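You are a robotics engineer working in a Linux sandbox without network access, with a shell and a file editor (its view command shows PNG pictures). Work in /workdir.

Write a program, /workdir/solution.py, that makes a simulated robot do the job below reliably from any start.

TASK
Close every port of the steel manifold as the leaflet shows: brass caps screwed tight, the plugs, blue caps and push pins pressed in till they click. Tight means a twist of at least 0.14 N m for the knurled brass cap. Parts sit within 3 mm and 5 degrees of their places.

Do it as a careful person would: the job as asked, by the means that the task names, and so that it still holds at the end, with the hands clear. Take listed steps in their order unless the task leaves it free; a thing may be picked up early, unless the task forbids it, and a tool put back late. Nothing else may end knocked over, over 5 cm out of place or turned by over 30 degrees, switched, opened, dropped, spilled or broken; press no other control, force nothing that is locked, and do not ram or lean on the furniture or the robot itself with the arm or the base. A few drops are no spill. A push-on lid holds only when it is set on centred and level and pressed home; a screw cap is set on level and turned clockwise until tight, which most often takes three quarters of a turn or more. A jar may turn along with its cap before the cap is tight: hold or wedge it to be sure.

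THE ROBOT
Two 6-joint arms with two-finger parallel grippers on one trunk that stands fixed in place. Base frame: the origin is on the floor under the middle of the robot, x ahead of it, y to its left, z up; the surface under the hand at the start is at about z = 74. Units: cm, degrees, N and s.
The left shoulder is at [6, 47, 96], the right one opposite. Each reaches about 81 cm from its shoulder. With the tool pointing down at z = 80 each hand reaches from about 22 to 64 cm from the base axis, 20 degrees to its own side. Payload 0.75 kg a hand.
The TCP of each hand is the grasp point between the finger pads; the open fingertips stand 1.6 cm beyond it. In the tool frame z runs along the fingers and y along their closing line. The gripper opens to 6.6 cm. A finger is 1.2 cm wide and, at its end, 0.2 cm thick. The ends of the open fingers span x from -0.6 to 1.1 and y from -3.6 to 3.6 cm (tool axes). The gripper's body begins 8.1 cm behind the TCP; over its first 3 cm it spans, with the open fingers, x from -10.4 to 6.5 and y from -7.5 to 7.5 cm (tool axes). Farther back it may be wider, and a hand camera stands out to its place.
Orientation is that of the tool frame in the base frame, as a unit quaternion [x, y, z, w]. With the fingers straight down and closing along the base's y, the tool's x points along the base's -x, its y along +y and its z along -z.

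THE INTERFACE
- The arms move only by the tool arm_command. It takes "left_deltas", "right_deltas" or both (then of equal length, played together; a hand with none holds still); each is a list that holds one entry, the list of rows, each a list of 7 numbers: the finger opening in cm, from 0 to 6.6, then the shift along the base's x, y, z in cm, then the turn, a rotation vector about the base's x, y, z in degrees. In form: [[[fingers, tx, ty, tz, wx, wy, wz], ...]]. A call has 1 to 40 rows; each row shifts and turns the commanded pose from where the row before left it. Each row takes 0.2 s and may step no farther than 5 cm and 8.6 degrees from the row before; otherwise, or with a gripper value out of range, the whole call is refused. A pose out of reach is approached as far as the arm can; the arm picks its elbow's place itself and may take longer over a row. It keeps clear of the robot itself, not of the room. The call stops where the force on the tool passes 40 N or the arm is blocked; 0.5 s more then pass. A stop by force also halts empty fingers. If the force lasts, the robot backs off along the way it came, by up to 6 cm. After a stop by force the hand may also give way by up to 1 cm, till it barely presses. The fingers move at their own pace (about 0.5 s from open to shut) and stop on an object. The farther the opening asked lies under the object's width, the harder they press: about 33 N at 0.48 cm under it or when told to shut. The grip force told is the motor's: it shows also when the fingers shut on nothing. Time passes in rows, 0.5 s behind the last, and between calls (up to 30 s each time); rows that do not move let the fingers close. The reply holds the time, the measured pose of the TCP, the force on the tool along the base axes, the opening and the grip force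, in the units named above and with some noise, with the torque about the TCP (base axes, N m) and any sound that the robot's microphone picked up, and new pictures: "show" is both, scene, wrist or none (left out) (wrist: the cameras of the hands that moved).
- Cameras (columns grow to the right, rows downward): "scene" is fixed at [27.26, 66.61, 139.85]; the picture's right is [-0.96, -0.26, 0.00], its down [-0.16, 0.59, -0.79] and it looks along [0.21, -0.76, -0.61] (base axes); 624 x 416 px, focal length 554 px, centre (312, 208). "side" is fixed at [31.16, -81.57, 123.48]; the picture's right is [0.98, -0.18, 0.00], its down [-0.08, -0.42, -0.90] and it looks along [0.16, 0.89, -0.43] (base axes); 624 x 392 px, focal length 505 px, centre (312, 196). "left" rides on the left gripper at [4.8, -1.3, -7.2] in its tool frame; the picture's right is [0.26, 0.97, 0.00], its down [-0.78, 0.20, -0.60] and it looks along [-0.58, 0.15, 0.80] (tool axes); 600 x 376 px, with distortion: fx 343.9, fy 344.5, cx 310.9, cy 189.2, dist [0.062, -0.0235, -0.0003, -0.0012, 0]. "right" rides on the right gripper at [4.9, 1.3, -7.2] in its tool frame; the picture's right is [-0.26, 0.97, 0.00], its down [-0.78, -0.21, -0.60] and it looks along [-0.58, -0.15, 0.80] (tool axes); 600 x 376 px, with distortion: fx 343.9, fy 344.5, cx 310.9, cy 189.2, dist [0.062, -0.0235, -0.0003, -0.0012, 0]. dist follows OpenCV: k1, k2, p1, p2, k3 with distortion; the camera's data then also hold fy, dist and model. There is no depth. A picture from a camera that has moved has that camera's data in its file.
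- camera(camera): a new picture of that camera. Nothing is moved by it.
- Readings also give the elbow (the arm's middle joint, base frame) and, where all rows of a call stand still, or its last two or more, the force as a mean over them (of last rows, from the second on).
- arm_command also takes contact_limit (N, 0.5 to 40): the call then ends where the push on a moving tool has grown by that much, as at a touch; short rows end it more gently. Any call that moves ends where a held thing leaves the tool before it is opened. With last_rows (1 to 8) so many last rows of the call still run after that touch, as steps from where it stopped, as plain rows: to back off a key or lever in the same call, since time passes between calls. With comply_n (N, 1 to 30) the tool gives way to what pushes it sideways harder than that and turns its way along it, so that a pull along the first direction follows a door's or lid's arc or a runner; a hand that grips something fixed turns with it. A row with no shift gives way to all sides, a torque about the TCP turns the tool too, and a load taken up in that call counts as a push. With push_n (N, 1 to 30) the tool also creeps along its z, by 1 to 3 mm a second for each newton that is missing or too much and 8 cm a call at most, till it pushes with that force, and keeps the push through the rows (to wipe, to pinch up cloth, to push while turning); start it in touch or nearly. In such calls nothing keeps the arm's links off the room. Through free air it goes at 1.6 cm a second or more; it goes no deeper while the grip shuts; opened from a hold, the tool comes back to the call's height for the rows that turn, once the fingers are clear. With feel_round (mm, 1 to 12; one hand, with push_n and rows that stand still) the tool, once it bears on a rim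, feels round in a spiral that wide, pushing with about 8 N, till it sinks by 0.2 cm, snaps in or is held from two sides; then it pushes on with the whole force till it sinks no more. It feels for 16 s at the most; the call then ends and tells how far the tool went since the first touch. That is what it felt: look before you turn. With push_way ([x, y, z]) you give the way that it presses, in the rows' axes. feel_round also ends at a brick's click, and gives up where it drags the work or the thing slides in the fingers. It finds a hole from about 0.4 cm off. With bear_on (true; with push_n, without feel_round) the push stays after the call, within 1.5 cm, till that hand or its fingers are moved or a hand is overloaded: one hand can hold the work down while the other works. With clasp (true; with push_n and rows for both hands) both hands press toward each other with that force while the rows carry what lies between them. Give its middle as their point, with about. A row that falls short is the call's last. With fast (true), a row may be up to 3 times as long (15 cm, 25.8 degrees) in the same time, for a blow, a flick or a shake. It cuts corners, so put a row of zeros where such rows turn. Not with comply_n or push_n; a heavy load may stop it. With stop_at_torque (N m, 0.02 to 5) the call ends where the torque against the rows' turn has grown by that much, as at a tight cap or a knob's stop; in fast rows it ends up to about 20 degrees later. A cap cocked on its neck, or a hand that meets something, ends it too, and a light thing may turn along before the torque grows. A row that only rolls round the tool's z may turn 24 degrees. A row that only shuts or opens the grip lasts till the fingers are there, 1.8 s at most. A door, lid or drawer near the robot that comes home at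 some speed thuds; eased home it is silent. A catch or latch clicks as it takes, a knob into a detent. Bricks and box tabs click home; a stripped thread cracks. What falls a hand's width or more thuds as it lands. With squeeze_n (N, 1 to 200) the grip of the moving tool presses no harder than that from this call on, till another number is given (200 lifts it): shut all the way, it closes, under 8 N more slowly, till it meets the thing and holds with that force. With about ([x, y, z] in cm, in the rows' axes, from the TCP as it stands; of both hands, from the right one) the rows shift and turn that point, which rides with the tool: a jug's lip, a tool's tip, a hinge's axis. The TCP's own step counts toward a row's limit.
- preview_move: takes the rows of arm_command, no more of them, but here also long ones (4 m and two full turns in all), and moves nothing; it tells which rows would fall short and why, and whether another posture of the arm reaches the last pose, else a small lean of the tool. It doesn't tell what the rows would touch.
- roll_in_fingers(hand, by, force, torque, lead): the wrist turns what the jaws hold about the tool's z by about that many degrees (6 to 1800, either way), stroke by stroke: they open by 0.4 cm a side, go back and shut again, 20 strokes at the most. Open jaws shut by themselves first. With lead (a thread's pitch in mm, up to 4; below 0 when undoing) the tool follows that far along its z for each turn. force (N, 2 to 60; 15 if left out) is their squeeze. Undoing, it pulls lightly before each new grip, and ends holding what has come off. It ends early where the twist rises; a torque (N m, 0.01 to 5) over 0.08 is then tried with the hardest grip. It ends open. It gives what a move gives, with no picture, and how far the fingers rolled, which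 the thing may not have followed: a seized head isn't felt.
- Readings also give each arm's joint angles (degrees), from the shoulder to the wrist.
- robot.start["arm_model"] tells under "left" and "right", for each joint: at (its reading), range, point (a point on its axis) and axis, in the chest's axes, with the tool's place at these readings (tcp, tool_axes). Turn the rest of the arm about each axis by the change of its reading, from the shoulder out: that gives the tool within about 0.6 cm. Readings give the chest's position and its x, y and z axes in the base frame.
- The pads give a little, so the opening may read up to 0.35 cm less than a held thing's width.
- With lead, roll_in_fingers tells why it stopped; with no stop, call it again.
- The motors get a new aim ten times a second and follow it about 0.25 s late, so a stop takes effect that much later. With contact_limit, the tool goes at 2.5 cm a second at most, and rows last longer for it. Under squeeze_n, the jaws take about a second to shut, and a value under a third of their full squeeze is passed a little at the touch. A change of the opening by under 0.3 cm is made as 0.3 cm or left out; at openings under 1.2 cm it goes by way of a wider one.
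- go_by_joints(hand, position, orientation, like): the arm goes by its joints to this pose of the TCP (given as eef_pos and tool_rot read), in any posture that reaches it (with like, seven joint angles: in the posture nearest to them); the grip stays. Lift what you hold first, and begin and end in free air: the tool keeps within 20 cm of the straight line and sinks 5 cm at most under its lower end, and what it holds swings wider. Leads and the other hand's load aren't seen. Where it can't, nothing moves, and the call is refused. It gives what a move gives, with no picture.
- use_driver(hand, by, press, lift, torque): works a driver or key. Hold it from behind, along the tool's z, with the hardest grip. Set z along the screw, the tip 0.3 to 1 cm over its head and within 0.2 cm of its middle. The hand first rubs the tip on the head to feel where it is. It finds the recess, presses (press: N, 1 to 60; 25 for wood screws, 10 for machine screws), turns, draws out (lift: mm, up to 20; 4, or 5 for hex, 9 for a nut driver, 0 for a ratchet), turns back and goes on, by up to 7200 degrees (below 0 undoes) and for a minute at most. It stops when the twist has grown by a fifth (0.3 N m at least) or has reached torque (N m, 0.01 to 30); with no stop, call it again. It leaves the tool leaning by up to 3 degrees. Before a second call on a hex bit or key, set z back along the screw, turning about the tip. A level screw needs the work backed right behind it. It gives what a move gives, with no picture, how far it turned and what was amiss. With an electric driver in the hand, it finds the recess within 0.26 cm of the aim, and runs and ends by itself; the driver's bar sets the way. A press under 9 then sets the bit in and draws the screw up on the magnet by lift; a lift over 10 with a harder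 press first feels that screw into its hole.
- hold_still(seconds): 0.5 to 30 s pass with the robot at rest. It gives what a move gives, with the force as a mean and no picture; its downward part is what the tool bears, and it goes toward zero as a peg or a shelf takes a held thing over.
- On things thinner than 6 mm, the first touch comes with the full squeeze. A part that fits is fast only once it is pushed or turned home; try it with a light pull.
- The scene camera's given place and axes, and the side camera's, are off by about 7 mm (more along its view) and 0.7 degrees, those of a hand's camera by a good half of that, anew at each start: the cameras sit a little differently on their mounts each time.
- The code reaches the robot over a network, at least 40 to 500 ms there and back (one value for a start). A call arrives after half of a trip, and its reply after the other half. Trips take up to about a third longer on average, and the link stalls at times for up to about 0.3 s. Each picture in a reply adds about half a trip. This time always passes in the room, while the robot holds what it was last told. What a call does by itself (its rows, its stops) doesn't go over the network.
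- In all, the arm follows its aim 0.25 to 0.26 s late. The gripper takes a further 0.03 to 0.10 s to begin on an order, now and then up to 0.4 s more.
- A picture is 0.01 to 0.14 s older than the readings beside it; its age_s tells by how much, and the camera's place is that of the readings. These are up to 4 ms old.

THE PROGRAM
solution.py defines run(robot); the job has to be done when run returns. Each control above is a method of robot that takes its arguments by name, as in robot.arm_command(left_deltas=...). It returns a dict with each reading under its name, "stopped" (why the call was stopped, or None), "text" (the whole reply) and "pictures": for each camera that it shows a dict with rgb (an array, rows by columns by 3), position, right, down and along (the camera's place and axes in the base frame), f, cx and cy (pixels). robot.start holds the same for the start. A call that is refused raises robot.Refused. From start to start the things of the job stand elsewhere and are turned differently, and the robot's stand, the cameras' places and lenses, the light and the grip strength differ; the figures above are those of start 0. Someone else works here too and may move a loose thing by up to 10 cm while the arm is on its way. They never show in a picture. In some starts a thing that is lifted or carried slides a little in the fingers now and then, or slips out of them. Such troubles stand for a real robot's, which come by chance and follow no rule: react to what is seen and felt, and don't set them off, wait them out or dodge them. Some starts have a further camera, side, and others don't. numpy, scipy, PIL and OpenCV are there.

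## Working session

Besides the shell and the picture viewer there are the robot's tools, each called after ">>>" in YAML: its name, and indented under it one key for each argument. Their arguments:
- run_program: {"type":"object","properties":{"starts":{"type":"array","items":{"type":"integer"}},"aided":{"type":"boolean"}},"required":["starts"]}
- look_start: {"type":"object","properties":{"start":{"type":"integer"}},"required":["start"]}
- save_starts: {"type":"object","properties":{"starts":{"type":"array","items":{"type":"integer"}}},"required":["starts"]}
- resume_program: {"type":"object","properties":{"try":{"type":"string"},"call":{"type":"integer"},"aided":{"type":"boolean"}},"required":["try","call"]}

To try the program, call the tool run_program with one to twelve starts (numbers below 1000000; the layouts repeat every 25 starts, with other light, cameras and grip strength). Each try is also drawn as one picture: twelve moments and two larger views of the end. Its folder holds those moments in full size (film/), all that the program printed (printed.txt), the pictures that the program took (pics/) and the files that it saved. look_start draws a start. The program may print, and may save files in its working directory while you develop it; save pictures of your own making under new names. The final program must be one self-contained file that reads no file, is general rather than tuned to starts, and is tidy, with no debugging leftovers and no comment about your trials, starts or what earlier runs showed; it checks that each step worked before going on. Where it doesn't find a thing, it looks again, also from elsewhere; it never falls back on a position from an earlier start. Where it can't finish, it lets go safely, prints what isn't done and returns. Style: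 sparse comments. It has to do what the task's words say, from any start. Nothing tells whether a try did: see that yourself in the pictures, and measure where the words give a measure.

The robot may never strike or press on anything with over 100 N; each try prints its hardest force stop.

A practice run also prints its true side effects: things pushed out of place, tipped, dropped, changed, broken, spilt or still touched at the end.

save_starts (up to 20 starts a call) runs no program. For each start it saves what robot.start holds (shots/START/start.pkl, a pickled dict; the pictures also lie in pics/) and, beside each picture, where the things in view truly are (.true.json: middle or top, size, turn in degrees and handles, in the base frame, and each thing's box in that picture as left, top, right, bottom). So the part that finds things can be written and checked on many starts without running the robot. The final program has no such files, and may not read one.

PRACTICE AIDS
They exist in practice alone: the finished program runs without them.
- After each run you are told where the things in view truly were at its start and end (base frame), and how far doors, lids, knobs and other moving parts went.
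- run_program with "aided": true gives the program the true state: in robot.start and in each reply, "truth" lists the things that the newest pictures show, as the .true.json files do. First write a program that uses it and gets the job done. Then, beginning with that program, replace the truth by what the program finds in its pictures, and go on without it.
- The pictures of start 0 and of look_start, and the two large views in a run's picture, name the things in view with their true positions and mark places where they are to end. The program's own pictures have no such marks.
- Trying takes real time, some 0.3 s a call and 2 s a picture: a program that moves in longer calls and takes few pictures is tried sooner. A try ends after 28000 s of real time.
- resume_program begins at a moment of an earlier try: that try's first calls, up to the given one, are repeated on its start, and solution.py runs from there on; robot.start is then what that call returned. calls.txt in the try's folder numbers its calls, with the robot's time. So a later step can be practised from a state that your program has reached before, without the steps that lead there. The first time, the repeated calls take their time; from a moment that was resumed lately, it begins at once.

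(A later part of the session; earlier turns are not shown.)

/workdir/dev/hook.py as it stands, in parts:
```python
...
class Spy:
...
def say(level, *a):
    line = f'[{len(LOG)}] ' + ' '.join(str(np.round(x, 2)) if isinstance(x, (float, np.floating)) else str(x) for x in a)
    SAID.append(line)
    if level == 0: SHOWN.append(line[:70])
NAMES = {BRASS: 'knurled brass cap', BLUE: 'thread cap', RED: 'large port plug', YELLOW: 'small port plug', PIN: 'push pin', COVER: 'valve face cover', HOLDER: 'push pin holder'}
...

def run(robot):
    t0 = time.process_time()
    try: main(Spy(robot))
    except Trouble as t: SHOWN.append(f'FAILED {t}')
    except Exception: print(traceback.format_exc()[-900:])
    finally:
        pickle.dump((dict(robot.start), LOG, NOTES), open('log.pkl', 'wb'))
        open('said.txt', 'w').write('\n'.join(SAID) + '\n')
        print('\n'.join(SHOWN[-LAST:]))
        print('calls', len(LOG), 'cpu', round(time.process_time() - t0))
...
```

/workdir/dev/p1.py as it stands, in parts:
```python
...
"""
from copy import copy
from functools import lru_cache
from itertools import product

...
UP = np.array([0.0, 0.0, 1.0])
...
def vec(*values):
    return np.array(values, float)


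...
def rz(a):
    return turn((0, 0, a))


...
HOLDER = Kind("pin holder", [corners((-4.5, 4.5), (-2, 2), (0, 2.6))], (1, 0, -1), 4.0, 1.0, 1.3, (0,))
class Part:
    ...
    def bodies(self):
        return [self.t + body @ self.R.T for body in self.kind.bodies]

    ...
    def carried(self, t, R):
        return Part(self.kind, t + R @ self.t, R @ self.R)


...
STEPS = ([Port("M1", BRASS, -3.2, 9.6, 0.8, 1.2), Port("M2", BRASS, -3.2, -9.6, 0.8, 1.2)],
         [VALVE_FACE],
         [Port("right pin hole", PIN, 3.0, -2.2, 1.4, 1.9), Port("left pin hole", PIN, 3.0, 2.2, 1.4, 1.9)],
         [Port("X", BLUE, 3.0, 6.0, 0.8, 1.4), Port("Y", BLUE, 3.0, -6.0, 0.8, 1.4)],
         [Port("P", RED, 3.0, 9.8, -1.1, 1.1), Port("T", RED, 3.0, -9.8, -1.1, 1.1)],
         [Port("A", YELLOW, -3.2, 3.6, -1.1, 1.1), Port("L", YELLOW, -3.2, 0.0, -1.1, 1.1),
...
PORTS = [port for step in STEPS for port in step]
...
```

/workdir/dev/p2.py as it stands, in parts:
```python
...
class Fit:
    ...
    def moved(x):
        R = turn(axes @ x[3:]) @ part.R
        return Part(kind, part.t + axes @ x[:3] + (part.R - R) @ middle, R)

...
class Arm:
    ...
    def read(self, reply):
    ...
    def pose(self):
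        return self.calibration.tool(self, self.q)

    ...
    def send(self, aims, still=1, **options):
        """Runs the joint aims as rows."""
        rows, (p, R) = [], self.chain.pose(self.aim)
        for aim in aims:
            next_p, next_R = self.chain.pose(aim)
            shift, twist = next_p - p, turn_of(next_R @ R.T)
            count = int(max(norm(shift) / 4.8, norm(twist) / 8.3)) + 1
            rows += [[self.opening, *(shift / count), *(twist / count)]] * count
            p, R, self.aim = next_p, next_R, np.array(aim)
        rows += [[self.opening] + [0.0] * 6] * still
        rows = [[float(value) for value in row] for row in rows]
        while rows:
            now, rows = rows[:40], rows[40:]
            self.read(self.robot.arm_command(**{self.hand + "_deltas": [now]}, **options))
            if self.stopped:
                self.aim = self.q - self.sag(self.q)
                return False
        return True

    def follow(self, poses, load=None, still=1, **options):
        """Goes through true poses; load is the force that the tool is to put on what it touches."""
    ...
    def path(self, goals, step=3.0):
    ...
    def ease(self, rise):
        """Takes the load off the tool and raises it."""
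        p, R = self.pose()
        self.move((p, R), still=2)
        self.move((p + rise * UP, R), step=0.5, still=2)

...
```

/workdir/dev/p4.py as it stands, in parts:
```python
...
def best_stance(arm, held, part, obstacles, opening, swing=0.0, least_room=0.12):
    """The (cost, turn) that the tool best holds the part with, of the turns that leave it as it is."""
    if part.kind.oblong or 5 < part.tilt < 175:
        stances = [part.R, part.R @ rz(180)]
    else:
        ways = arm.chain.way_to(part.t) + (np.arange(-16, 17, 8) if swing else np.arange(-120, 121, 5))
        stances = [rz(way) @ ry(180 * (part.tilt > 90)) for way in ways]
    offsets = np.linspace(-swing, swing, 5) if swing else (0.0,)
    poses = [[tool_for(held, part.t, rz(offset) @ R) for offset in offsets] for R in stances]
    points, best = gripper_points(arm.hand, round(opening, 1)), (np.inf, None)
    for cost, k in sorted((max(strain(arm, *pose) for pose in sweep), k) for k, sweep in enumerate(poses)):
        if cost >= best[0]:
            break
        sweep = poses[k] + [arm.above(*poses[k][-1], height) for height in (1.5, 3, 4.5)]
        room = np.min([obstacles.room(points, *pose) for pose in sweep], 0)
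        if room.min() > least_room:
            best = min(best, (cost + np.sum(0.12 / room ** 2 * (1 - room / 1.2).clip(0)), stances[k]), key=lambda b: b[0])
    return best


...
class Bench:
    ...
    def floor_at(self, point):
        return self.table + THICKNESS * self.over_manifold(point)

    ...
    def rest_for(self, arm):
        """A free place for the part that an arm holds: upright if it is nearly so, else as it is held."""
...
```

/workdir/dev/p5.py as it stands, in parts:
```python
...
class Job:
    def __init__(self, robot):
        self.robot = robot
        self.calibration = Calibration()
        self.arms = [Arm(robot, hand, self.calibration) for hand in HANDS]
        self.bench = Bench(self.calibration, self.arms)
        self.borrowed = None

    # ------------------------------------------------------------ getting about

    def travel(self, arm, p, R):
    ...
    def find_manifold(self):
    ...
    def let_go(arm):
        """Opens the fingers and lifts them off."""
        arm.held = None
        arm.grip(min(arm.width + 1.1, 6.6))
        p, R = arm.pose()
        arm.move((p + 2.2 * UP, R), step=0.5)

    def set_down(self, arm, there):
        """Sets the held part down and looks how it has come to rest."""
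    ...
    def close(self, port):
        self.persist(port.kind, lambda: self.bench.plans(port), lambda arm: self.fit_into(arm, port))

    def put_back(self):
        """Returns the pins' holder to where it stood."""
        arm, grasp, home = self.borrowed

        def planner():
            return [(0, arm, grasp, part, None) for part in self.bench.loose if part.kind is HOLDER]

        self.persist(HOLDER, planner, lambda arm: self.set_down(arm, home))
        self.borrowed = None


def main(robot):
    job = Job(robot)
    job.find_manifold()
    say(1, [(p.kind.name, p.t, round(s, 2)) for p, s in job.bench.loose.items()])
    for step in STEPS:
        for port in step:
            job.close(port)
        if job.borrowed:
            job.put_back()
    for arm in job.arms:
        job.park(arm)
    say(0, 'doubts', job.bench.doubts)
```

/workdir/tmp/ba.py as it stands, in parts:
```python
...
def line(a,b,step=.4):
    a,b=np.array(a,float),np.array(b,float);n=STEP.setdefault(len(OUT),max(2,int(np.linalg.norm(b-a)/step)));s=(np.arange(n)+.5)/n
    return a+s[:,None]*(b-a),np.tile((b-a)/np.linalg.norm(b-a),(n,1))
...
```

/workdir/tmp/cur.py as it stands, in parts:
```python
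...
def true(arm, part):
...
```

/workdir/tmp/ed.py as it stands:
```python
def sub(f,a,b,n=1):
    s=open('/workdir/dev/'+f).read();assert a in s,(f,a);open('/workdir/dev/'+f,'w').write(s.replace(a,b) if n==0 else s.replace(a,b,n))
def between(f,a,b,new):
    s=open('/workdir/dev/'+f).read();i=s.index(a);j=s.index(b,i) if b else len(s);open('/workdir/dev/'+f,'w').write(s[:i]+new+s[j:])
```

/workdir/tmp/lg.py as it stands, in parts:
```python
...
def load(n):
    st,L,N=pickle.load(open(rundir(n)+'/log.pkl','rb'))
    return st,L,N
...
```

```bash
cd /workdir; cat tmp/ed.py; cat tmp/pl.py | head -40; python3 - <<'E'
import json,glob
for s in range(25):
    T={}
    for f in glob.glob(f'shots/{s}/**/*.true.json',recursive=True):
        d=json.load(open(f)); d=d.get('things',d) if isinstance(d,dict) else d
        for t in d:
            if t['name']=='push pin holder': T=t
    print(s,T.get('centre'),T.get('yaw'))
E
```

```text
def sub(f,a,b,n=1):
    s=open('/workdir/dev/'+f).read();assert a in s,(f,a);open('/workdir/dev/'+f,'w').write(s.replace(a,b) if n==0 else s.replace(a,b,n))
def between(f,a,b,new):
    s=open('/workdir/dev/'+f).read();i=s.index(a);j=s.index(b,i) if b else len(s);open('/workdir/dev/'+f,'w').write(s[:i]+new+s[j:])
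import sys,time; sys.path.insert(0,'/workdir/tmp')
from lg import *
import json
def say(*a):pass
for f in('p1','p2','p3','p4'):exec(open(f'/workdir/dev/{f}.py').read())
src=open('/workdir/tmp/sv.py').read();exec(src[src.index('np.set_print'):src.index('def views')])
class R0:pass
def bench(s):
    r=R0();r.start=pickle.load(open(f'/workdir/shots/{s}/start.pkl','rb'));r.start.setdefault('text','')
    man,parts=truth(s);cal=Calibration();cal.x[:3]=man
    b=Bench(cal,[Arm(r,h,cal) for h in HANDS]);b.loose={p:1 for p in parts}
    for p in parts:
        if p.kind is HOLDER:
            P=[q for q in parts if q.kind is PIN];p.R=rz(heading(P[0].t-P[1].t))
    return b
def tilt(h):return np.degrees(np.arccos(-h.R[2,2]))
def desc(b,arm,held,part,obs,op,sw=0):
    c,w=best_stance(arm,held,part,obs,op,sw,.02);p,R=tool_for(held,part.t,w);w=heading(w[:,0]);q=arm.chain.joints(p,R)
    room=obs.room(gripper_points(arm.hand,round(op,1)),p,R)
    return f'({part.t[0]:.0f},{part.t[1]:.0f}) c{c:.1f} w{wrap(w-arm.chain.way_to(part.t)):.0f} d{arm.chain.wrist_distance(p,R):.1f} q{q[1]:.1f},{q[3]:.0f},{q[4]:.0f} r{room.min():.2f}'
if __name__=='__main__':
  verbose=os.environ.get('V') if 'os' in dir() else __import__('os').environ.get('V')
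  for s in map(int,sys.argv[1:]):
    b=bench(s);t0=time.time();line=[]
    for step in STEPS:
      for port in step:
        for k in range(3):
            plan=(b.plans(port) or [None])[0]
            if plan is None:line.append(f'{port.name}:NONE');break
            c,arm,held,part,there=plan;kind=part.kind
            if verbose:print(s,port.name,arm.hand,f'c{c:.1f} tilt{tilt(held):.0f}',desc(b,arm,held,part,b.obstacles(part),held.opening),'->',
                desc(b,arm,held,there,b.obstacles(part),kind.width+1) if there else desc(b,arm,held,b.seat(port),b.obstacles(part,port),kind.width+1,port.swing))
            line.append(f'{port.name[:2]}{">" if there else ":"}{arm.hand[0]}{tilt(held):.0f}'+(f'r{np.degrees(held.R[1,2]):.0f}' if abs(held.R[1,2])>.01 else '')+(f'[{c:.0f}]' if c>9 else ''))
            for q in b.with_load(part):del b.loose[q]
            if kind is HOLDER:b.loose.update({q:1 for q in pins_in(there)})
            if there is None:break
            b.loose[there]=1
        b.closed.append(port)
    print(s,' '.join(line),f'{time.time()-t0:.0f}s')
0 None None
1 [66.9, 10.0, 75.3] -92.0
2 None None
3 [65.5, 26.7, 75.3] -108.0
4 [64.2, 21.7, 75.3] -114.0
5 None None
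6 [64.1, 19.1, 75.3] -94.0
7 [68.0, 23.3, 75.3] -93.0
8 [70.3, 22.6, 75.3] -108.0
9 None None
10 [65.8, 17.1, 75.3] -72.0
11 [64.6, 26.0, 75.3] -106.0
12 None None
13 None None
14 None None
15 None None
16 None None
17 None None
18 None None
19 [66.6, 19.1, 75.3] -91.0
20 [66.9, 24.6, 75.3] -105.0
21 [64.6, 27.3, 75.3] -95.0
22 None None
23 [64.4, 27.1, 75.3] -104.0
24 [66.0, 22.9, 75.3] -99.0
```

```bash
cd /workdir; (python3 tmp/pl.py 0 1 2 3 4 5 6 7 8 9 10 11 12 > tmp/o1.txt 2>&1 &  python3 tmp/pl.py 13 14 15 16 17 18 19 20 21 22 23 24 > tmp/o2.txt 2>&1; wait); cat tmp/o1.txt tmp/o2.txt; grep -l "PLAN push pin.*" runs/0[2-3]*/said.txt | xargs grep -l "PLAN pin holder"
```

```text
0 M1:l12 M2:r20 va:l41r7[12] ri:l40 le:l36 X:l40 Y:r32 P>r32 P:l24 T>r50r18[16] T:r24 A:r36 L:r28 B:r24 28s
1 M1:l12 M2>l12 M2:r12 va:l41r7[12] ri:l44 le:l44 X:l36 Y:r32 P>r20 P:l24 T:r48 A:r36 L:r28 B:r24 30s
2 M1:l12 M2>l8 M2:r12 va:l41r7[12] ri:l40 le:l32 X>r12 X:l28 Y:r32 P>r16 P:l24 T:r36 A:r36 L:r28 B:r40 45s
3 M1:l12 M2>l8 M2:r12 va:l41r7[12] ri:l40 le:l32 X:l32 Y:r32 P>r20 P:l24 T:r32 A:r36 L:r28 B:r24 28s
4 M1:l12 M2:r24 va:l41r7[12] ri:l40 le:l32 X>r8 X:l28 Y:r32 P>r24 P:l24 T:r32 A:l36 L:r28 B:r20 45s
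5 M1:l12 M2>l8 M2:r12 va:l41r7[12] ri:l40 le:l40 X:l36 Y:r32 P>r16 P:l24 T:r32 A:r36 L:r28 B:r24 26s
6 M1:l12 M2>l8 M2:r12 va:l41r7[12] ri:l40 le:l36 X:l32 Y:r32 P>r28 P:l24 T:r32 A:r36 L:r28 B:r24 28s
7 M1:l12 M2>l8 M2:r12 va:l41r7[12] ri:l40 le:l36 X>r12 X:l28 Y:r32 P>r24 P:l24 T:r32 A:l28 L:r28 B:r20 36s
8 M1:l12 M2>l12 M2:r12 va:l41r7[12] ri:l40 le:l36 X:l44 Y:r32 P>r20 P:l24 T:r40 A:r36 L:r28 B:r24 27s
9 M1:l12 M2>l12 M2:r12 va:l41r7[13] ri:l40 le:l32 X:l36 Y:r32 P>r20 P:l24 T:r48 A:r36 L:r28 B:r20 29s
10 M1:l28 M2>l12 M2:r12 va>l16[13] va:r36 ri>l36[9] ri:r24 le:r28 X:r36 Y:r16 P>r20 P:l36 T:r28 A:r20 L:r20 B:r36 42s
11 M1:l12 M2>l12 M2:r12 va:l41r7[12] ri:l40 le:l32 X:l36 Y:r28 P>r44 P:l24 T>r46r24[38] T:r24 A:l36 L:r28 B:r24 33s
12 M1:l12 M2>l12 M2:r12 va:l41r7[12] ri:l40 le:l36 X:l40 Y:r32 P>r16 P:l24 T:r32 A:r36 L:r28 B:r20 28s
13 M1:l12 M2>l12 M2:r12 va:l41r7[12] ri:l40 le:l36 X:l44 Y:r32 P>r16 P:l24 T:r32 A:r36 L:r28 B:r24 32s
14 M1:l12 M2>l12 M2:r12 va:l41r7[12] ri:l40 le:l36 X:l32 Y:r32 P>r20 P:l24 T:r28 A:r36 L:r28 B:r24 30s
15 M1:l12 M2>l12 M2:r12 va:l41r7[12] ri:l40 le:l36 X>r8 X:l28 Y:r32 P>r24 P:l24 T:r36 A:l36 L:r28 B:r24 44s
16 M1:l12 M2>l12 M2:r12 va:l41r7[13] ri:l40 le:l32 X>r8 X:l28 Y:r32 P>r28 P:l24 T:r36 A:r36 L:r28 B:r24 42s
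17 M1:l12 M2>l8 M2:r12 va:l41r7[12] ri:l40 le:l32 X:l40 Y:r32 P>r24 P:l24 T:r28 A:r36 L:r28 B:r24 29s
18 M1:l12 M2>l8 M2:r12 va:l41r7[12] ri:l40 le:l36 X>r8 X:l28 Y:r32 P>r28 P:l24 T:r52[14] A:r36 L:r28 B:r36 39s
19 M1:l12 M2>l8 M2:r12 va:l41r7[12] ri:l40 le:l36 X:l48 Y:r32 P>r24 P:l24 T:r40 A:r36 L:r28 B:r24 41s
20 M1:l12 M2>l12 M2:r12 va:l41r7[13] ri:l40 le:l36 X:l40 Y:r32 P>r24 P:l24 T:r28 A:r36 L:r28 B:r24 27s
21 M1:l12 M2>l12 M2:r12 va:l41r7[12] ri:l40 le:l32 X:l36 Y:r28 P>r24 P:l24 T:r36 A:r36 L:r28 B:r20 28s
22 M1:l12 M2>l12 M2:r12 va:l41r7[12] ri:l40 le:l32 X:l44 Y:r32 P>r28 P:l24 T:r40 A:r36 L:r28 B:r24 25s
23 M1:l12 M2>l8 M2:r12 va:l41r7[12] ri:l40 le:l32 X:l48 Y:r32 P>r20 P:l24 T:r32 A:r36 L:r28 B:r24 44s
24 M1:l12 M2>l12 M2:r12 va:l41r7[13] ri:l40 le:l36 X:l32 Y:r32 P>r28 P:l24 T:r32 A:r36 L:r28 B:r24 27s
```

```bash
cd /workdir/tmp; cat > e.py <<'E'
from ed import *
sub('p4.py','''    if part.kind.oblong or 5 < part.tilt < 175:
        stances = [part.R, part.R @ rz(180)]
''','''    if part.kind is HOLDER:
        # Always by the same end, so that it is never turned round.
        stances = [part.R @ rz(180 * (part.R[:, 0] @ (vec(1, -1, 0) * arm.mirror) < 0))]
    elif part.kind.oblong or 5 < part.tilt < 175:
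        stances = [part.R, part.R @ rz(180)]
''')
sub('p2.py','''            self.read(self.robot.arm_command(**{self.hand + "_deltas": [now]}, **options))
            if self.stopped:
''','''            try:
                self.read(self.robot.arm_command(**{self.hand + "_deltas": [now]}, **options))
            except self.robot.Refused as refusal:
                self.stopped = str(refusal)
            if self.stopped:
''')
between('p5.py','def main(robot):',None,'''    def work(self):
        self.find_manifold()
        say(1, [(p.kind.name, p.t, round(s, 2)) for p, s in self.bench.loose.items()])
        for step in STEPS:
            for port in step:
                self.close(port)
            self.put_back()

    def release(self, arm):
        """Leaves whatever is in the fingers on a free spot, or else on what lies below."""
        if arm.held and arm.width > 0.4:
            with suppress(Trouble):
                arm.ease(2.5)
                self.set_down(arm, self.bench.rest_for(arm))
        if arm.held and arm.width > 0.4:
            p, R = arm.pose()
            part = arm.held.carried(p, R)
            fall = min(body[:, 2].min() for body in part.bodies()) - self.bench.floor_at(part.t)
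            arm.follow(arm.path([(p - max(fall, 0) * UP, R)], 0.5), contact_limit=12)
        if arm.opening == 0:
            self.let_go(arm)

    def leftovers(self):
        """What is not done."""
        bench = self.bench
        return [f"the {port.kind.name} at {port.name} is not in place" for port in PORTS if port not in bench.closed] \\
            + ["the pin holder is not back in its place"] * bool(self.borrowed) + bench.doubts


def run(robot):
    job = Job(robot)
    tidying = [partial(job.release, arm) for arm in job.arms] + [job.put_back] + [partial(job.park, arm) for arm in job.arms]
    for stage in [job.work] + tidying:
        try:
            stage()
        except Exception as trouble:
            say(0, 'EXC', '' if isinstance(trouble, Trouble) else traceback.format_exc()[-600:])
            print(f"Stopped: {trouble}")
    leftovers = job.leftovers()
    print("Not done: " + "; ".join(leftovers) if leftovers else "Every port is closed.")
''')
sub('p5.py','''        self.borrowed = None


    def work''','''        self.borrowed = None

    def work''')
sub('p5.py','''        """Returns the pins' holder to where it stood."""
        arm, grasp, home''','''        """Returns the pins' holder to where it stood, if it was moved."""
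        if not self.borrowed:
            return
        arm, grasp, home''')
sub('p1.py','''from copy import copy
from functools import lru_cache
''','''from contextlib import suppress
from copy import copy
from functools import lru_cache, partial
''')
sub('hook.py','''def run(robot):
    t0 = time.process_time()
    try: main(Spy(robot))''','''main = globals().get('main', run)
def run(robot):
    t0 = time.process_time()
    try: main(Spy(robot))''')
sub('hook.py',"SHOWN.append(line[:70])","SHOWN.append(line[:70 if a[0] != 'EXC' else 700])")
E
python3 e.py; cd ..; grep -n "Port(" dev/p1.py; dev/mk p1.py p2.py p3.py p4.py p5.py; python3 -c "import ast;ast.parse(open('solution.py').read())"; python3 tmp/pl.py 10; python3 -m pyflakes solution.py 2>&1 | head
```

```text
213:VALVE_FACE = Port("valve face", COVER, 3.0, 0.0, 0.0, 0.39)
214:STEPS = ([Port("M1", BRASS, -3.2, 9.6, 0.8, 1.2), Port("M2", BRASS, -3.2, -9.6, 0.8, 1.2)],
216:         [Port("right pin hole", PIN, 3.0, -2.2, 1.4, 1.9), Port("left pin hole", PIN, 3.0, 2.2, 1.4, 1.9)],
217:         [Port("X", BLUE, 3.0, 6.0, 0.8, 1.4), Port("Y", BLUE, 3.0, -6.0, 0.8, 1.4)],
218:         [Port("P", RED, 3.0, 9.8, -1.1, 1.1), Port("T", RED, 3.0, -9.8, -1.1, 1.1)],
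219:         [Port("A", YELLOW, -3.2, 3.6, -1.1, 1.1), Port("L", YELLOW, -3.2, 0.0, -1.1, 1.1),
220:          Port("B", YELLOW, -3.2, -3.6, -1.1, 1.1)])
10 M1:l28 M2>l12 M2:r12 va>l16[13] va:r36 ri>l36[9] ri:r24 le:r28 X:r36 Y:r16 P>r20 P:l36 T:r28 A:r20 L:r20 B:r36 43s
python3.13: No module named pyflakes
```

>>> run_program:
  starts: [225,260,236,243,227,233,244,247]
  aided: true

```text
start 225: the program ran to its end; ended at 1410 s after 811 calls; force stops 0; side effects: none; picture: runs/034_start225/film.png
truly, at the start (base frame, cm): valve face cover middle [59.1, 23.6, 74.7], turned -94.0 degrees; large port plug middle [68.7, -9.1, 75.3], turned -77.0 degrees; large port plug middle [68.7, -19.7, 75.3], turned -106.0 degrees; small port plug middle [54.7, -17.3, 75.3], turned -106.0 degrees; small port plug middle [60.0, -24.0, 75.3], turned -63.0 degrees; small port plug middle [58.0, -33.4, 75.3], turned -85.0 degrees; thread cap middle [41.6, -13.3, 74.8], turned -110.0 degrees; thread cap middle [49.0, -28.6, 74.8], turned -75.0 degrees; knurled brass cap middle [35.6, 11.0, 74.9], turned -79.0 degrees; knurled brass cap middle [48.2, 23.0, 74.9], turned -63.0 degrees; push pin middle [67.0, 28.2, 76.2], turned -80.0 degrees; push pin middle [67.8, 23.9, 76.2], turned -80.0 degrees; steel manifold middle [55.7, 1.0, 77.3], turned -90.0 degrees; push pin holder middle [67.4, 26.0, 75.3], turned -80.0 degrees
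truly, at the end (base frame, cm): valve face cover middle [58.6, 1.0, 79.2], turned -90.0 degrees; large port plug middle [58.7, -8.8, 78.7], turned 4.0 degrees; large port plug middle [58.7, 10.8, 78.7], turned -27.0 degrees; small port plug middle [52.5, -2.6, 78.7], turned -93.0 degrees; small port plug middle [52.5, 1.0, 78.7], turned -38.0 degrees; small port plug middle [52.5, 4.6, 78.7], turned 15.0 degrees; thread cap middle [58.7, 7.0, 80.2], turned -92.0 degrees; thread cap middle [58.7, -5.0, 80.2], turned -145.0 degrees; knurled brass cap middle [52.5, -8.6, 80.2], turned -58.0 degrees; knurled brass cap middle [52.5, 10.6, 80.2], turned -26.0 degrees; push pin middle [58.7, 3.2, 79.6], turned -103.0 degrees; push pin middle [58.7, -1.2, 79.6], turned -118.0 degrees
Every port is closed.
[712] missed A [0.05 0.09 0.85]
calls 811 cpu 46

start 260: the program ran to its end; ended at 1590 s after 895 calls; force stops 0; side effects: none; picture: runs/034_start260/film.png
truly, at the start (base frame, cm): valve face cover middle [52.9, 11.8, 74.7], turned -54.0 degrees; large port plug middle [68.8, -27.3, 75.3], turned -66.0 degrees; large port plug middle [61.6, -27.8, 75.3], turned -75.0 degrees; small port plug middle [69.2, -16.6, 75.3], turned -123.0 degrees; small port plug middle [64.0, -37.8, 75.3], turned -91.0 degrees; small port plug middle [55.2, -42.3, 75.3], turned -58.0 degrees; thread cap middle [37.7, -24.6, 74.8], turned -61.0 degrees; thread cap middle [47.2, -31.2, 74.8], turned -60.0 degrees; knurled brass cap middle [38.5, -1.5, 74.9], turned -114.0 degrees; knurled brass cap middle [55.3, 21.1, 74.9], turned -112.0 degrees; push pin middle [65.1, 19.1, 76.2], turned -72.0 degrees; push pin middle [66.5, 15.0, 76.2], turned -72.0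 degrees; steel manifold middle [55.7, -9.0, 77.3], turned -90.0 degrees; push pin holder middle [65.8, 17.1, 75.3], turned -72.0 degrees
truly, at the end (base frame, cm): valve face cover middle [58.7, -9.0, 79.2], turned -90.0 degrees; large port plug middle [58.7, -18.8, 78.7], turned -44.0 degrees; large port plug middle [58.7, 0.8, 78.7], turned -27.0 degrees; small port plug middle [52.5, -12.6, 78.7], turned -154.0 degrees; small port plug middle [52.5, -9.0, 78.7], turned -62.0 degrees; small port plug middle [52.5, -5.4, 78.7], turned -20.0 degrees; thread cap middle [58.7, -3.0, 80.2], turned 78.0 degrees; thread cap middle [58.7, -15.0, 80.2], turned -29.0 degrees; knurled brass cap middle [52.5, 0.6, 80.2], turned -58.0 degrees; knurled brass cap middle [52.5, -18.6, 80.2], turned -123.0 degrees; push pin middle [58.7, -6.8, 79.6], turned -112.0 degrees; push pin middle [58.7, -11.2, 79.6], turned -85.0 degrees
Every port is closed.

calls 895 cpu 59

start 236: the program ran to its end; ended at 1553 s after 850 calls; force stops 0; side effects: none; picture: runs/034_start236/film.png
truly, at the start (base frame, cm): valve face cover middle [50.6, 20.2, 74.7], turned -114.0 degrees; large port plug middle [66.3, -5.8, 75.3], turned -98.0 degrees; large port plug middle [73.7, -23.7, 75.3], turned -76.0 degrees; small port plug middle [45.9, -8.3, 75.3], turned -83.0 degrees; small port plug middle [59.8, -21.5, 75.3], turned -72.0 degrees; small port plug middle [49.8, -20.4, 75.3], turned -112.0 degrees; thread cap middle [35.9, -13.4, 74.8], turned -126.0 degrees; thread cap middle [62.0, -29.8, 74.8], turned -107.0 degrees; knurled brass cap middle [46.2, 11.4, 74.9], turned -93.0 degrees; knurled brass cap middle [48.2, 28.4, 74.9], turned -88.0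 degrees; push pin middle [65.2, 28.1, 76.2], turned -106.0 degrees; push pin middle [64.0, 23.9, 76.2], turned -106.0 degrees; steel manifold middle [55.7, 1.0, 77.3], turned -90.0 degrees
truly, at the end (base frame, cm): valve face cover middle [58.7, 1.0, 79.2], turned 90.0 degrees; large port plug middle [58.7, -8.8, 78.7], turned -38.0 degrees; large port plug middle [58.7, 10.8, 78.7], turned 34.0 degrees; small port plug middle [52.5, 4.6, 78.7], turned -60.0 degrees; small port plug middle [52.5, 1.0, 78.7], turned -53.0 degrees; small port plug middle [52.5, -2.7, 78.7], turned -101.0 degrees; thread cap middle [58.7, 7.0, 80.2], turned -105.0 degrees; thread cap middle [58.7, -5.0, 80.2], turned -81.0 degrees; knurled brass cap middle [52.5, -8.6, 80.2], turned -108.0 degrees; knurled brass cap middle [52.5, 10.6, 80.2], turned -57.0 degrees; push pin middle [58.7, -1.2, 79.6], turned -85.0 degrees; push pin middle [58.7, 3.2, 79.6], turned -120.0 degrees; push pin holder middle [64.7, 26.1, 75.3], turned -107.0 degrees
Every port is closed.
[374] TROUBLE the cover is no longer where it was
[390] found 0.96 [55. 28. 74.] 0
calls 850 cpu 67

start 243: the program ran to its end; ended at 1505 s after 855 calls; force stops 0; side effects: none; picture: runs/034_start243/film.png
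truly, at the start (base frame, cm): valve face cover middle [54.9, 22.7, 74.7], turned -115.0 degrees; large port plug middle [68.8, -10.3, 75.3], turned -96.0 degrees; large port plug middle [67.8, -23.8, 75.3], turned -64.0 degrees; small port plug middle [52.8, -17.5, 75.3], turned -71.0 degrees; small port plug middle [67.9, -15.9, 75.3], turned -103.0 degrees; small port plug middle [57.8, -17.6, 75.3], turned -118.0 degrees; thread cap middle [42.9, -18.7, 74.8], turned -80.0 degrees; thread cap middle [38.3, -25.1, 74.8], turned -114.0 degrees; knurled brass cap middle [38.5, 14.3, 74.9], turned -86.0 degrees; knurled brass cap middle [44.8, 16.8, 74.9], turned -62.0 degrees; push pin middle [69.1, 27.5, 76.2], turned -109.0 degrees; push pin middle [67.7, 23.4, 76.2], turned -109.0 degrees; steel manifold middle [55.7, 1.0, 77.3], turned -90.0 degrees
truly, at the end (base frame, cm): valve face cover middle [58.7, 1.0, 79.2], turned -90.0 degrees; large port plug middle [58.7, -8.8, 78.7], turned -71.0 degrees; large port plug middle [58.7, 10.8, 78.7], turned -21.0 degrees; small port plug middle [52.5, 1.0, 78.7], turned -57.0 degrees; small port plug middle [52.5, -2.6, 78.7], turned -101.0 degrees; small port plug middle [52.5, 4.6, 78.7], turned -78.0 degrees; thread cap middle [58.7, 7.0, 80.2], turned -54.0 degrees; thread cap middle [58.7, -5.0, 80.2], turned 10.0 degrees; knurled brass cap middle [52.5, -8.6, 80.2], turned -73.0 degrees; knurled brass cap middle [52.5, 10.6, 80.2], turned -17.0 degrees; push pin middle [58.7, -1.2, 79.5], turned -127.0 degrees; push pin middle [58.7, 3.2, 79.5], turned -124.0 degrees
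Every port is closed.
[474] missed left pin hole [0.09 0.02 1.88]
[752] missed A [0.06 0.04 0.75]
calls 855 cpu 62

start 227: the program ran to its end; ended at 1567 s after 845 calls; force stops 0; side effects: none; picture: runs/034_start227/film.png
truly, at the start (base frame, cm): valve face cover middle [54.1, 18.6, 74.7], turned -97.0 degrees; large port plug middle [68.3, -19.3, 75.3], turned -78.0 degrees; large port plug middle [62.4, -28.3, 75.3], turned -110.0 degrees; small port plug middle [56.0, -15.3, 75.3], turned -120.0 degrees; small port plug middle [67.6, -13.0, 75.3], turned -90.0 degrees; small port plug middle [46.9, -30.1, 75.3], turned -109.0 degrees; thread cap middle [49.0, -14.4, 74.8], turned -109.0 degrees; thread cap middle [61.0, -20.4, 74.8], turned -78.0 degrees; knurled brass cap middle [38.3, 16.2, 74.9], turned -83.0 degrees; knurled brass cap middle [49.0, 27.7, 74.9], turned -121.0 degrees; push pin middle [64.2, 27.7, 76.2], turned -89.0 degrees; push pin middle [64.3, 23.3, 76.2], turned -89.0 degrees; steel manifold middle [55.7, 1.0, 77.3], turned -90.0 degrees; push pin holder middle [64.2, 25.5, 75.3], turned -89.0 degrees
truly, at the end (base frame, cm): valve face cover middle [58.7, 1.0, 79.2], turned -90.0 degrees; large port plug middle [58.7, -8.8, 78.7], turned -46.0 degrees; large port plug middle [58.7, 10.8, 78.7], turned -69.0 degrees; small port plug middle [52.5, -2.6, 78.7], turned -103.0 degrees; small port plug middle [52.5, 4.6, 78.7], turned 174.0 degrees; thread cap middle [58.7, 7.0, 80.2], turned -90.0 degrees; thread cap middle [58.7, -5.0, 80.2], turned -59.0 degrees; knurled brass cap middle [52.5, -8.6, 80.2], turned -72.0 degrees; knurled brass cap middle [52.5, 10.6, 80.2], turned -92.0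 degrees; push pin middle [58.7, 3.2, 79.6], turned -120.0 degrees; push pin middle [58.7, -1.2, 79.6], turned -139.0 degrees; push pin holder middle [64.4, 25.5, 75.3], turned -90.0 degrees
Every port is closed.
[631] TROUBLE the red plug is no longer where it was
[644] found 0.95 [36.  7. 74.] 0
calls 845 cpu 68

start 233: the program ran to its end; ended at 1498 s after 813 calls; force stops 0; side effects: none; picture: runs/034_start233/film.png
truly, at the start (base frame, cm): valve face cover middle [50.3, 26.2, 74.7], turned -122.0 degrees; large port plug middle [65.7, -12.2, 75.3], turned -80.0 degrees; large port plug middle [64.7, -29.9, 75.3], turned -110.0 degrees; small port plug middle [54.9, -15.5, 75.3], turned -127.0 degrees; small port plug middle [46.6, -19.8, 75.3], turned -55.0 degrees; small port plug middle [57.2, -27.1, 75.3], turned -91.0 degrees; thread cap middle [45.9, -12.0, 74.8], turned -125.0 degrees; thread cap middle [38.4, -19.9, 74.8], turned -55.0 degrees; knurled brass cap middle [36.9, 7.0, 74.9], turned -68.0 degrees; knurled brass cap middle [60.7, 30.8, 74.9], turned -124.0 degrees; push pin middle [70.9, 24.7, 76.2], turned -108.0 degrees; push pin middle [69.6, 20.5, 76.2], turned -108.0 degrees; steel manifold middle [55.7, 1.0, 77.3], turned -90.0 degrees
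truly, at the end (base frame, cm): valve face cover middle [58.7, 0.9, 79.2], turned -90.0 degrees; large port plug middle [58.7, -8.8, 78.7], turned -93.0 degrees; large port plug middle [58.7, 10.8, 78.7], turned -58.0 degrees; small port plug middle [52.5, 1.0, 78.7], turned -119.0 degrees; small port plug middle [52.5, 4.6, 78.7], turned 41.0 degrees; small port plug middle [52.5, -2.6, 78.7], turned -63.0 degrees; thread cap middle [58.7, 7.0, 80.2], turned -117.0 degrees; thread cap middle [58.7, -5.0, 80.2], turned 53.0 degrees; knurled brass cap middle [52.5, 10.6, 80.2], turned -9.0 degrees; knurled brass cap middle [52.5, -8.6, 80.2], turned -139.0 degrees; push pin middle [58.7, -1.2, 79.6], turned -127.0 degrees; push pin middle [58.7, 3.2, 79.6], turned -137.0 degrees
Every port is closed.
[713] missed A [ 0.1  -0.02  1.08]
calls 813 cpu 69

start 244: the program ran to its end; ended at 2308 s after 1188 calls; force stops 0; side effects: none; picture: runs/034_start244/film.png
truly, at the start (base frame, cm): valve face cover middle [54.9, 18.9, 74.7], turned -113.0 degrees; large port plug middle [70.5, -19.6, 75.3], turned -54.0 degrees; large port plug middle [62.6, -19.7, 75.3], turned -54.0 degrees; small port plug middle [51.1, -18.9, 75.3], turned -58.0 degrees; small port plug middle [55.9, -25.2, 75.3], turned -61.0 degrees; small port plug middle [56.7, -32.6, 75.3], turned -87.0 degrees; thread cap middle [39.9, -17.5, 74.8], turned -82.0 degrees; thread cap middle [45.4, -22.6, 74.8], turned -58.0 degrees; knurled brass cap middle [37.3, 13.3, 74.9], turned -83.0 degrees; knurled brass cap middle [48.2, 28.9, 74.9], turned -70.0 degrees; push pin middle [66.6, 21.3, 76.2], turned -91.0 degrees; push pin middle [66.5, 16.9, 76.2], turned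 -91.0 degrees; steel manifold middle [55.7, 1.0, 77.3], turned -90.0 degrees
truly, at the end (base frame, cm): valve face cover middle [58.7, 1.0, 79.2], turned -90.0 degrees; large port plug middle [58.7, -8.8, 78.7], turned -17.0 degrees; large port plug middle [58.7, 10.8, 78.7], turned -11.0 degrees; small port plug middle [52.5, -2.6, 78.7], turned -46.0 degrees; small port plug middle [52.5, 1.0, 78.7], turned -34.0 degrees; small port plug middle [52.5, 4.6, 78.7], turned -123.0 degrees; thread cap middle [58.7, 7.0, 80.2], turned -83.0 degrees; thread cap middle [58.7, -5.0, 80.2], turned -136.0 degrees; knurled brass cap middle [52.5, -8.6, 80.2], turned -160.0 degrees; knurled brass cap middle [52.5, 10.6, 80.2], turned -36.0 degrees; push pin middle [58.7, -1.2, 79.6], turned -111.0 degrees; push pin middle [58.7, 3.2, 79.6], turned 61.0 degrees
Every port is closed.
[116] found 0.88 [32.  3. 75.] 90
[155] found 0.92 [35.  0. 74.] 0
[522] TROUBLE the push pin is no longer where it was
[533] found 0.9 [67. 18. 77.] 120
[539] TROUBLE the push pin is no longer where it was
[550] found 0.89 [66. 18. 78.] 120
[633] found 0.59 [36. -2. 77.] 162
[638] TROUBLE the push pin is no longer where it was
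[709] found 0.58 [36. -2. 77.] 154
[719] TROUBLE the push pin is no longer where it was
[801] found 0.58 [36. -2. 77.] 154
[838] found 0.75 [35. -1. 75.] 80
calls 1188 cpu 118

start 247: the program ran to its end; ended at 1639 s after 800 calls; force stops 0; side effects: none; picture: runs/034_start247/film.png
truly, at the start (base frame, cm): valve face cover middle [51.8, 19.7, 74.7], turned -105.0 degrees; large port plug middle [63.2, -14.8, 75.3], turned -70.0 degrees; large port plug middle [72.2, -21.8, 75.3], turned -110.0 degrees; small port plug middle [51.6, -14.6, 75.3], turned -101.0 degrees; small port plug middle [57.7, -15.7, 75.3], turned -80.0 degrees; small port plug middle [53.3, -29.9, 75.3], turned -73.0 degrees; thread cap middle [40.0, -16.1, 74.8], turned -107.0 degrees; thread cap middle [49.0, -24.1, 74.8], turned -117.0 degrees; knurled brass cap middle [42.0, 14.0, 74.9], turned -81.0 degrees; knurled brass cap middle [55.8, 31.3, 74.9], turned -112.0 degrees; push pin middle [63.9, 30.0, 76.2], turned -82.0 degrees; push pin middle [64.5, 25.6, 76.2], turned -82.0 degrees; steel manifold middle [55.7, 1.0, 77.3], turned -90.0 degrees
truly, at the end (base frame, cm): valve face cover middle [58.7, 1.0, 79.2], turned -90.0 degrees; large port plug middle [58.7, 10.8, 78.7], turned -38.0 degrees; large port plug middle [58.7, -8.8, 78.7], turned -70.0 degrees; small port plug middle [52.5, 1.0, 78.7], turned -100.0 degrees; small port plug middle [52.5, 4.6, 78.7], turned -83.0 degrees; small port plug middle [52.5, -2.6, 78.7], turned -49.0 degrees; thread cap middle [58.7, 7.0, 80.2], turned -88.0 degrees; thread cap middle [58.7, -5.0, 80.2], turned -11.0 degrees; knurled brass cap middle [52.5, 10.6, 80.2], turned -129.0 degrees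; knurled brass cap middle [52.5, -8.6, 80.2], turned -127.0 degrees; push pin middle [58.7, -1.2, 79.6], turned -56.0 degrees; push pin middle [58.7, 3.2, 79.6], turned -100.0 degrees; push pin holder middle [64.2, 27.7, 75.3], turned -82.0 degrees
Every port is closed.

calls 800 cpu 60
```

```bash
cd /workdir; cat tmp/sd; tmp/sd 034_start227 590 660; grep -n "SEATED" runs/034_start227/said.txt | tail -4; echo; tmp/sd 034_start244 470 560
```

```text
#!/bin/bash
# tmp/sd RUN[_start] lo hi [grep]
r=${1%%_*}; s=${1#*_}; [ "$s" = "$1" ] && s='*'
awk -v lo=$2 -v hi=$3 '{n=substr($1,2)+0; if(n>=lo&&n<=hi)print}' /workdir/runs/$(printf %03d $r)_start$s/said.txt | grep -E "${4:-.}" | sed -E 's/ +/ /g; s/\[ /[/g; s/ \]/]/g; s/; the commanded.*//' | cut -c1-${W:-190}
287:[724] SEATED T 46 0.84 [ 0.04  0.05 -0.03] TRUE-me [-0.04 -0.05  0.05] z[77.4, 80.0] yaw -46.0 tilt 1
311:[765] SEATED A 44 0.9 [ 0.   -0.01  0.01] TRUE-me [-0.    0.01  0.01] z[77.4, 80.0] yaw 174.0 tilt 1
335:[805] SEATED L 31 0.69 [0.04 0.01 0.02] TRUE-me [-0.04 -0.01 -0.  ] z[77.4, 80.0] yaw -105.0 tilt 2
356:[843] SEATED B 35 0.71 [ 0.02 -0.02  0.02] TRUE-me [-0.02  0.02 -0.  ] z[77.4, 80.0] yaw -103.0 tilt 1
awk: fatal: cannot open file `/workdir/runs/028_startstart227/said.txt' for reading: No such file or directory
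awk: fatal: cannot open file `/workdir/runs/028_startstart244/said.txt' for reading: No such file or directory
```

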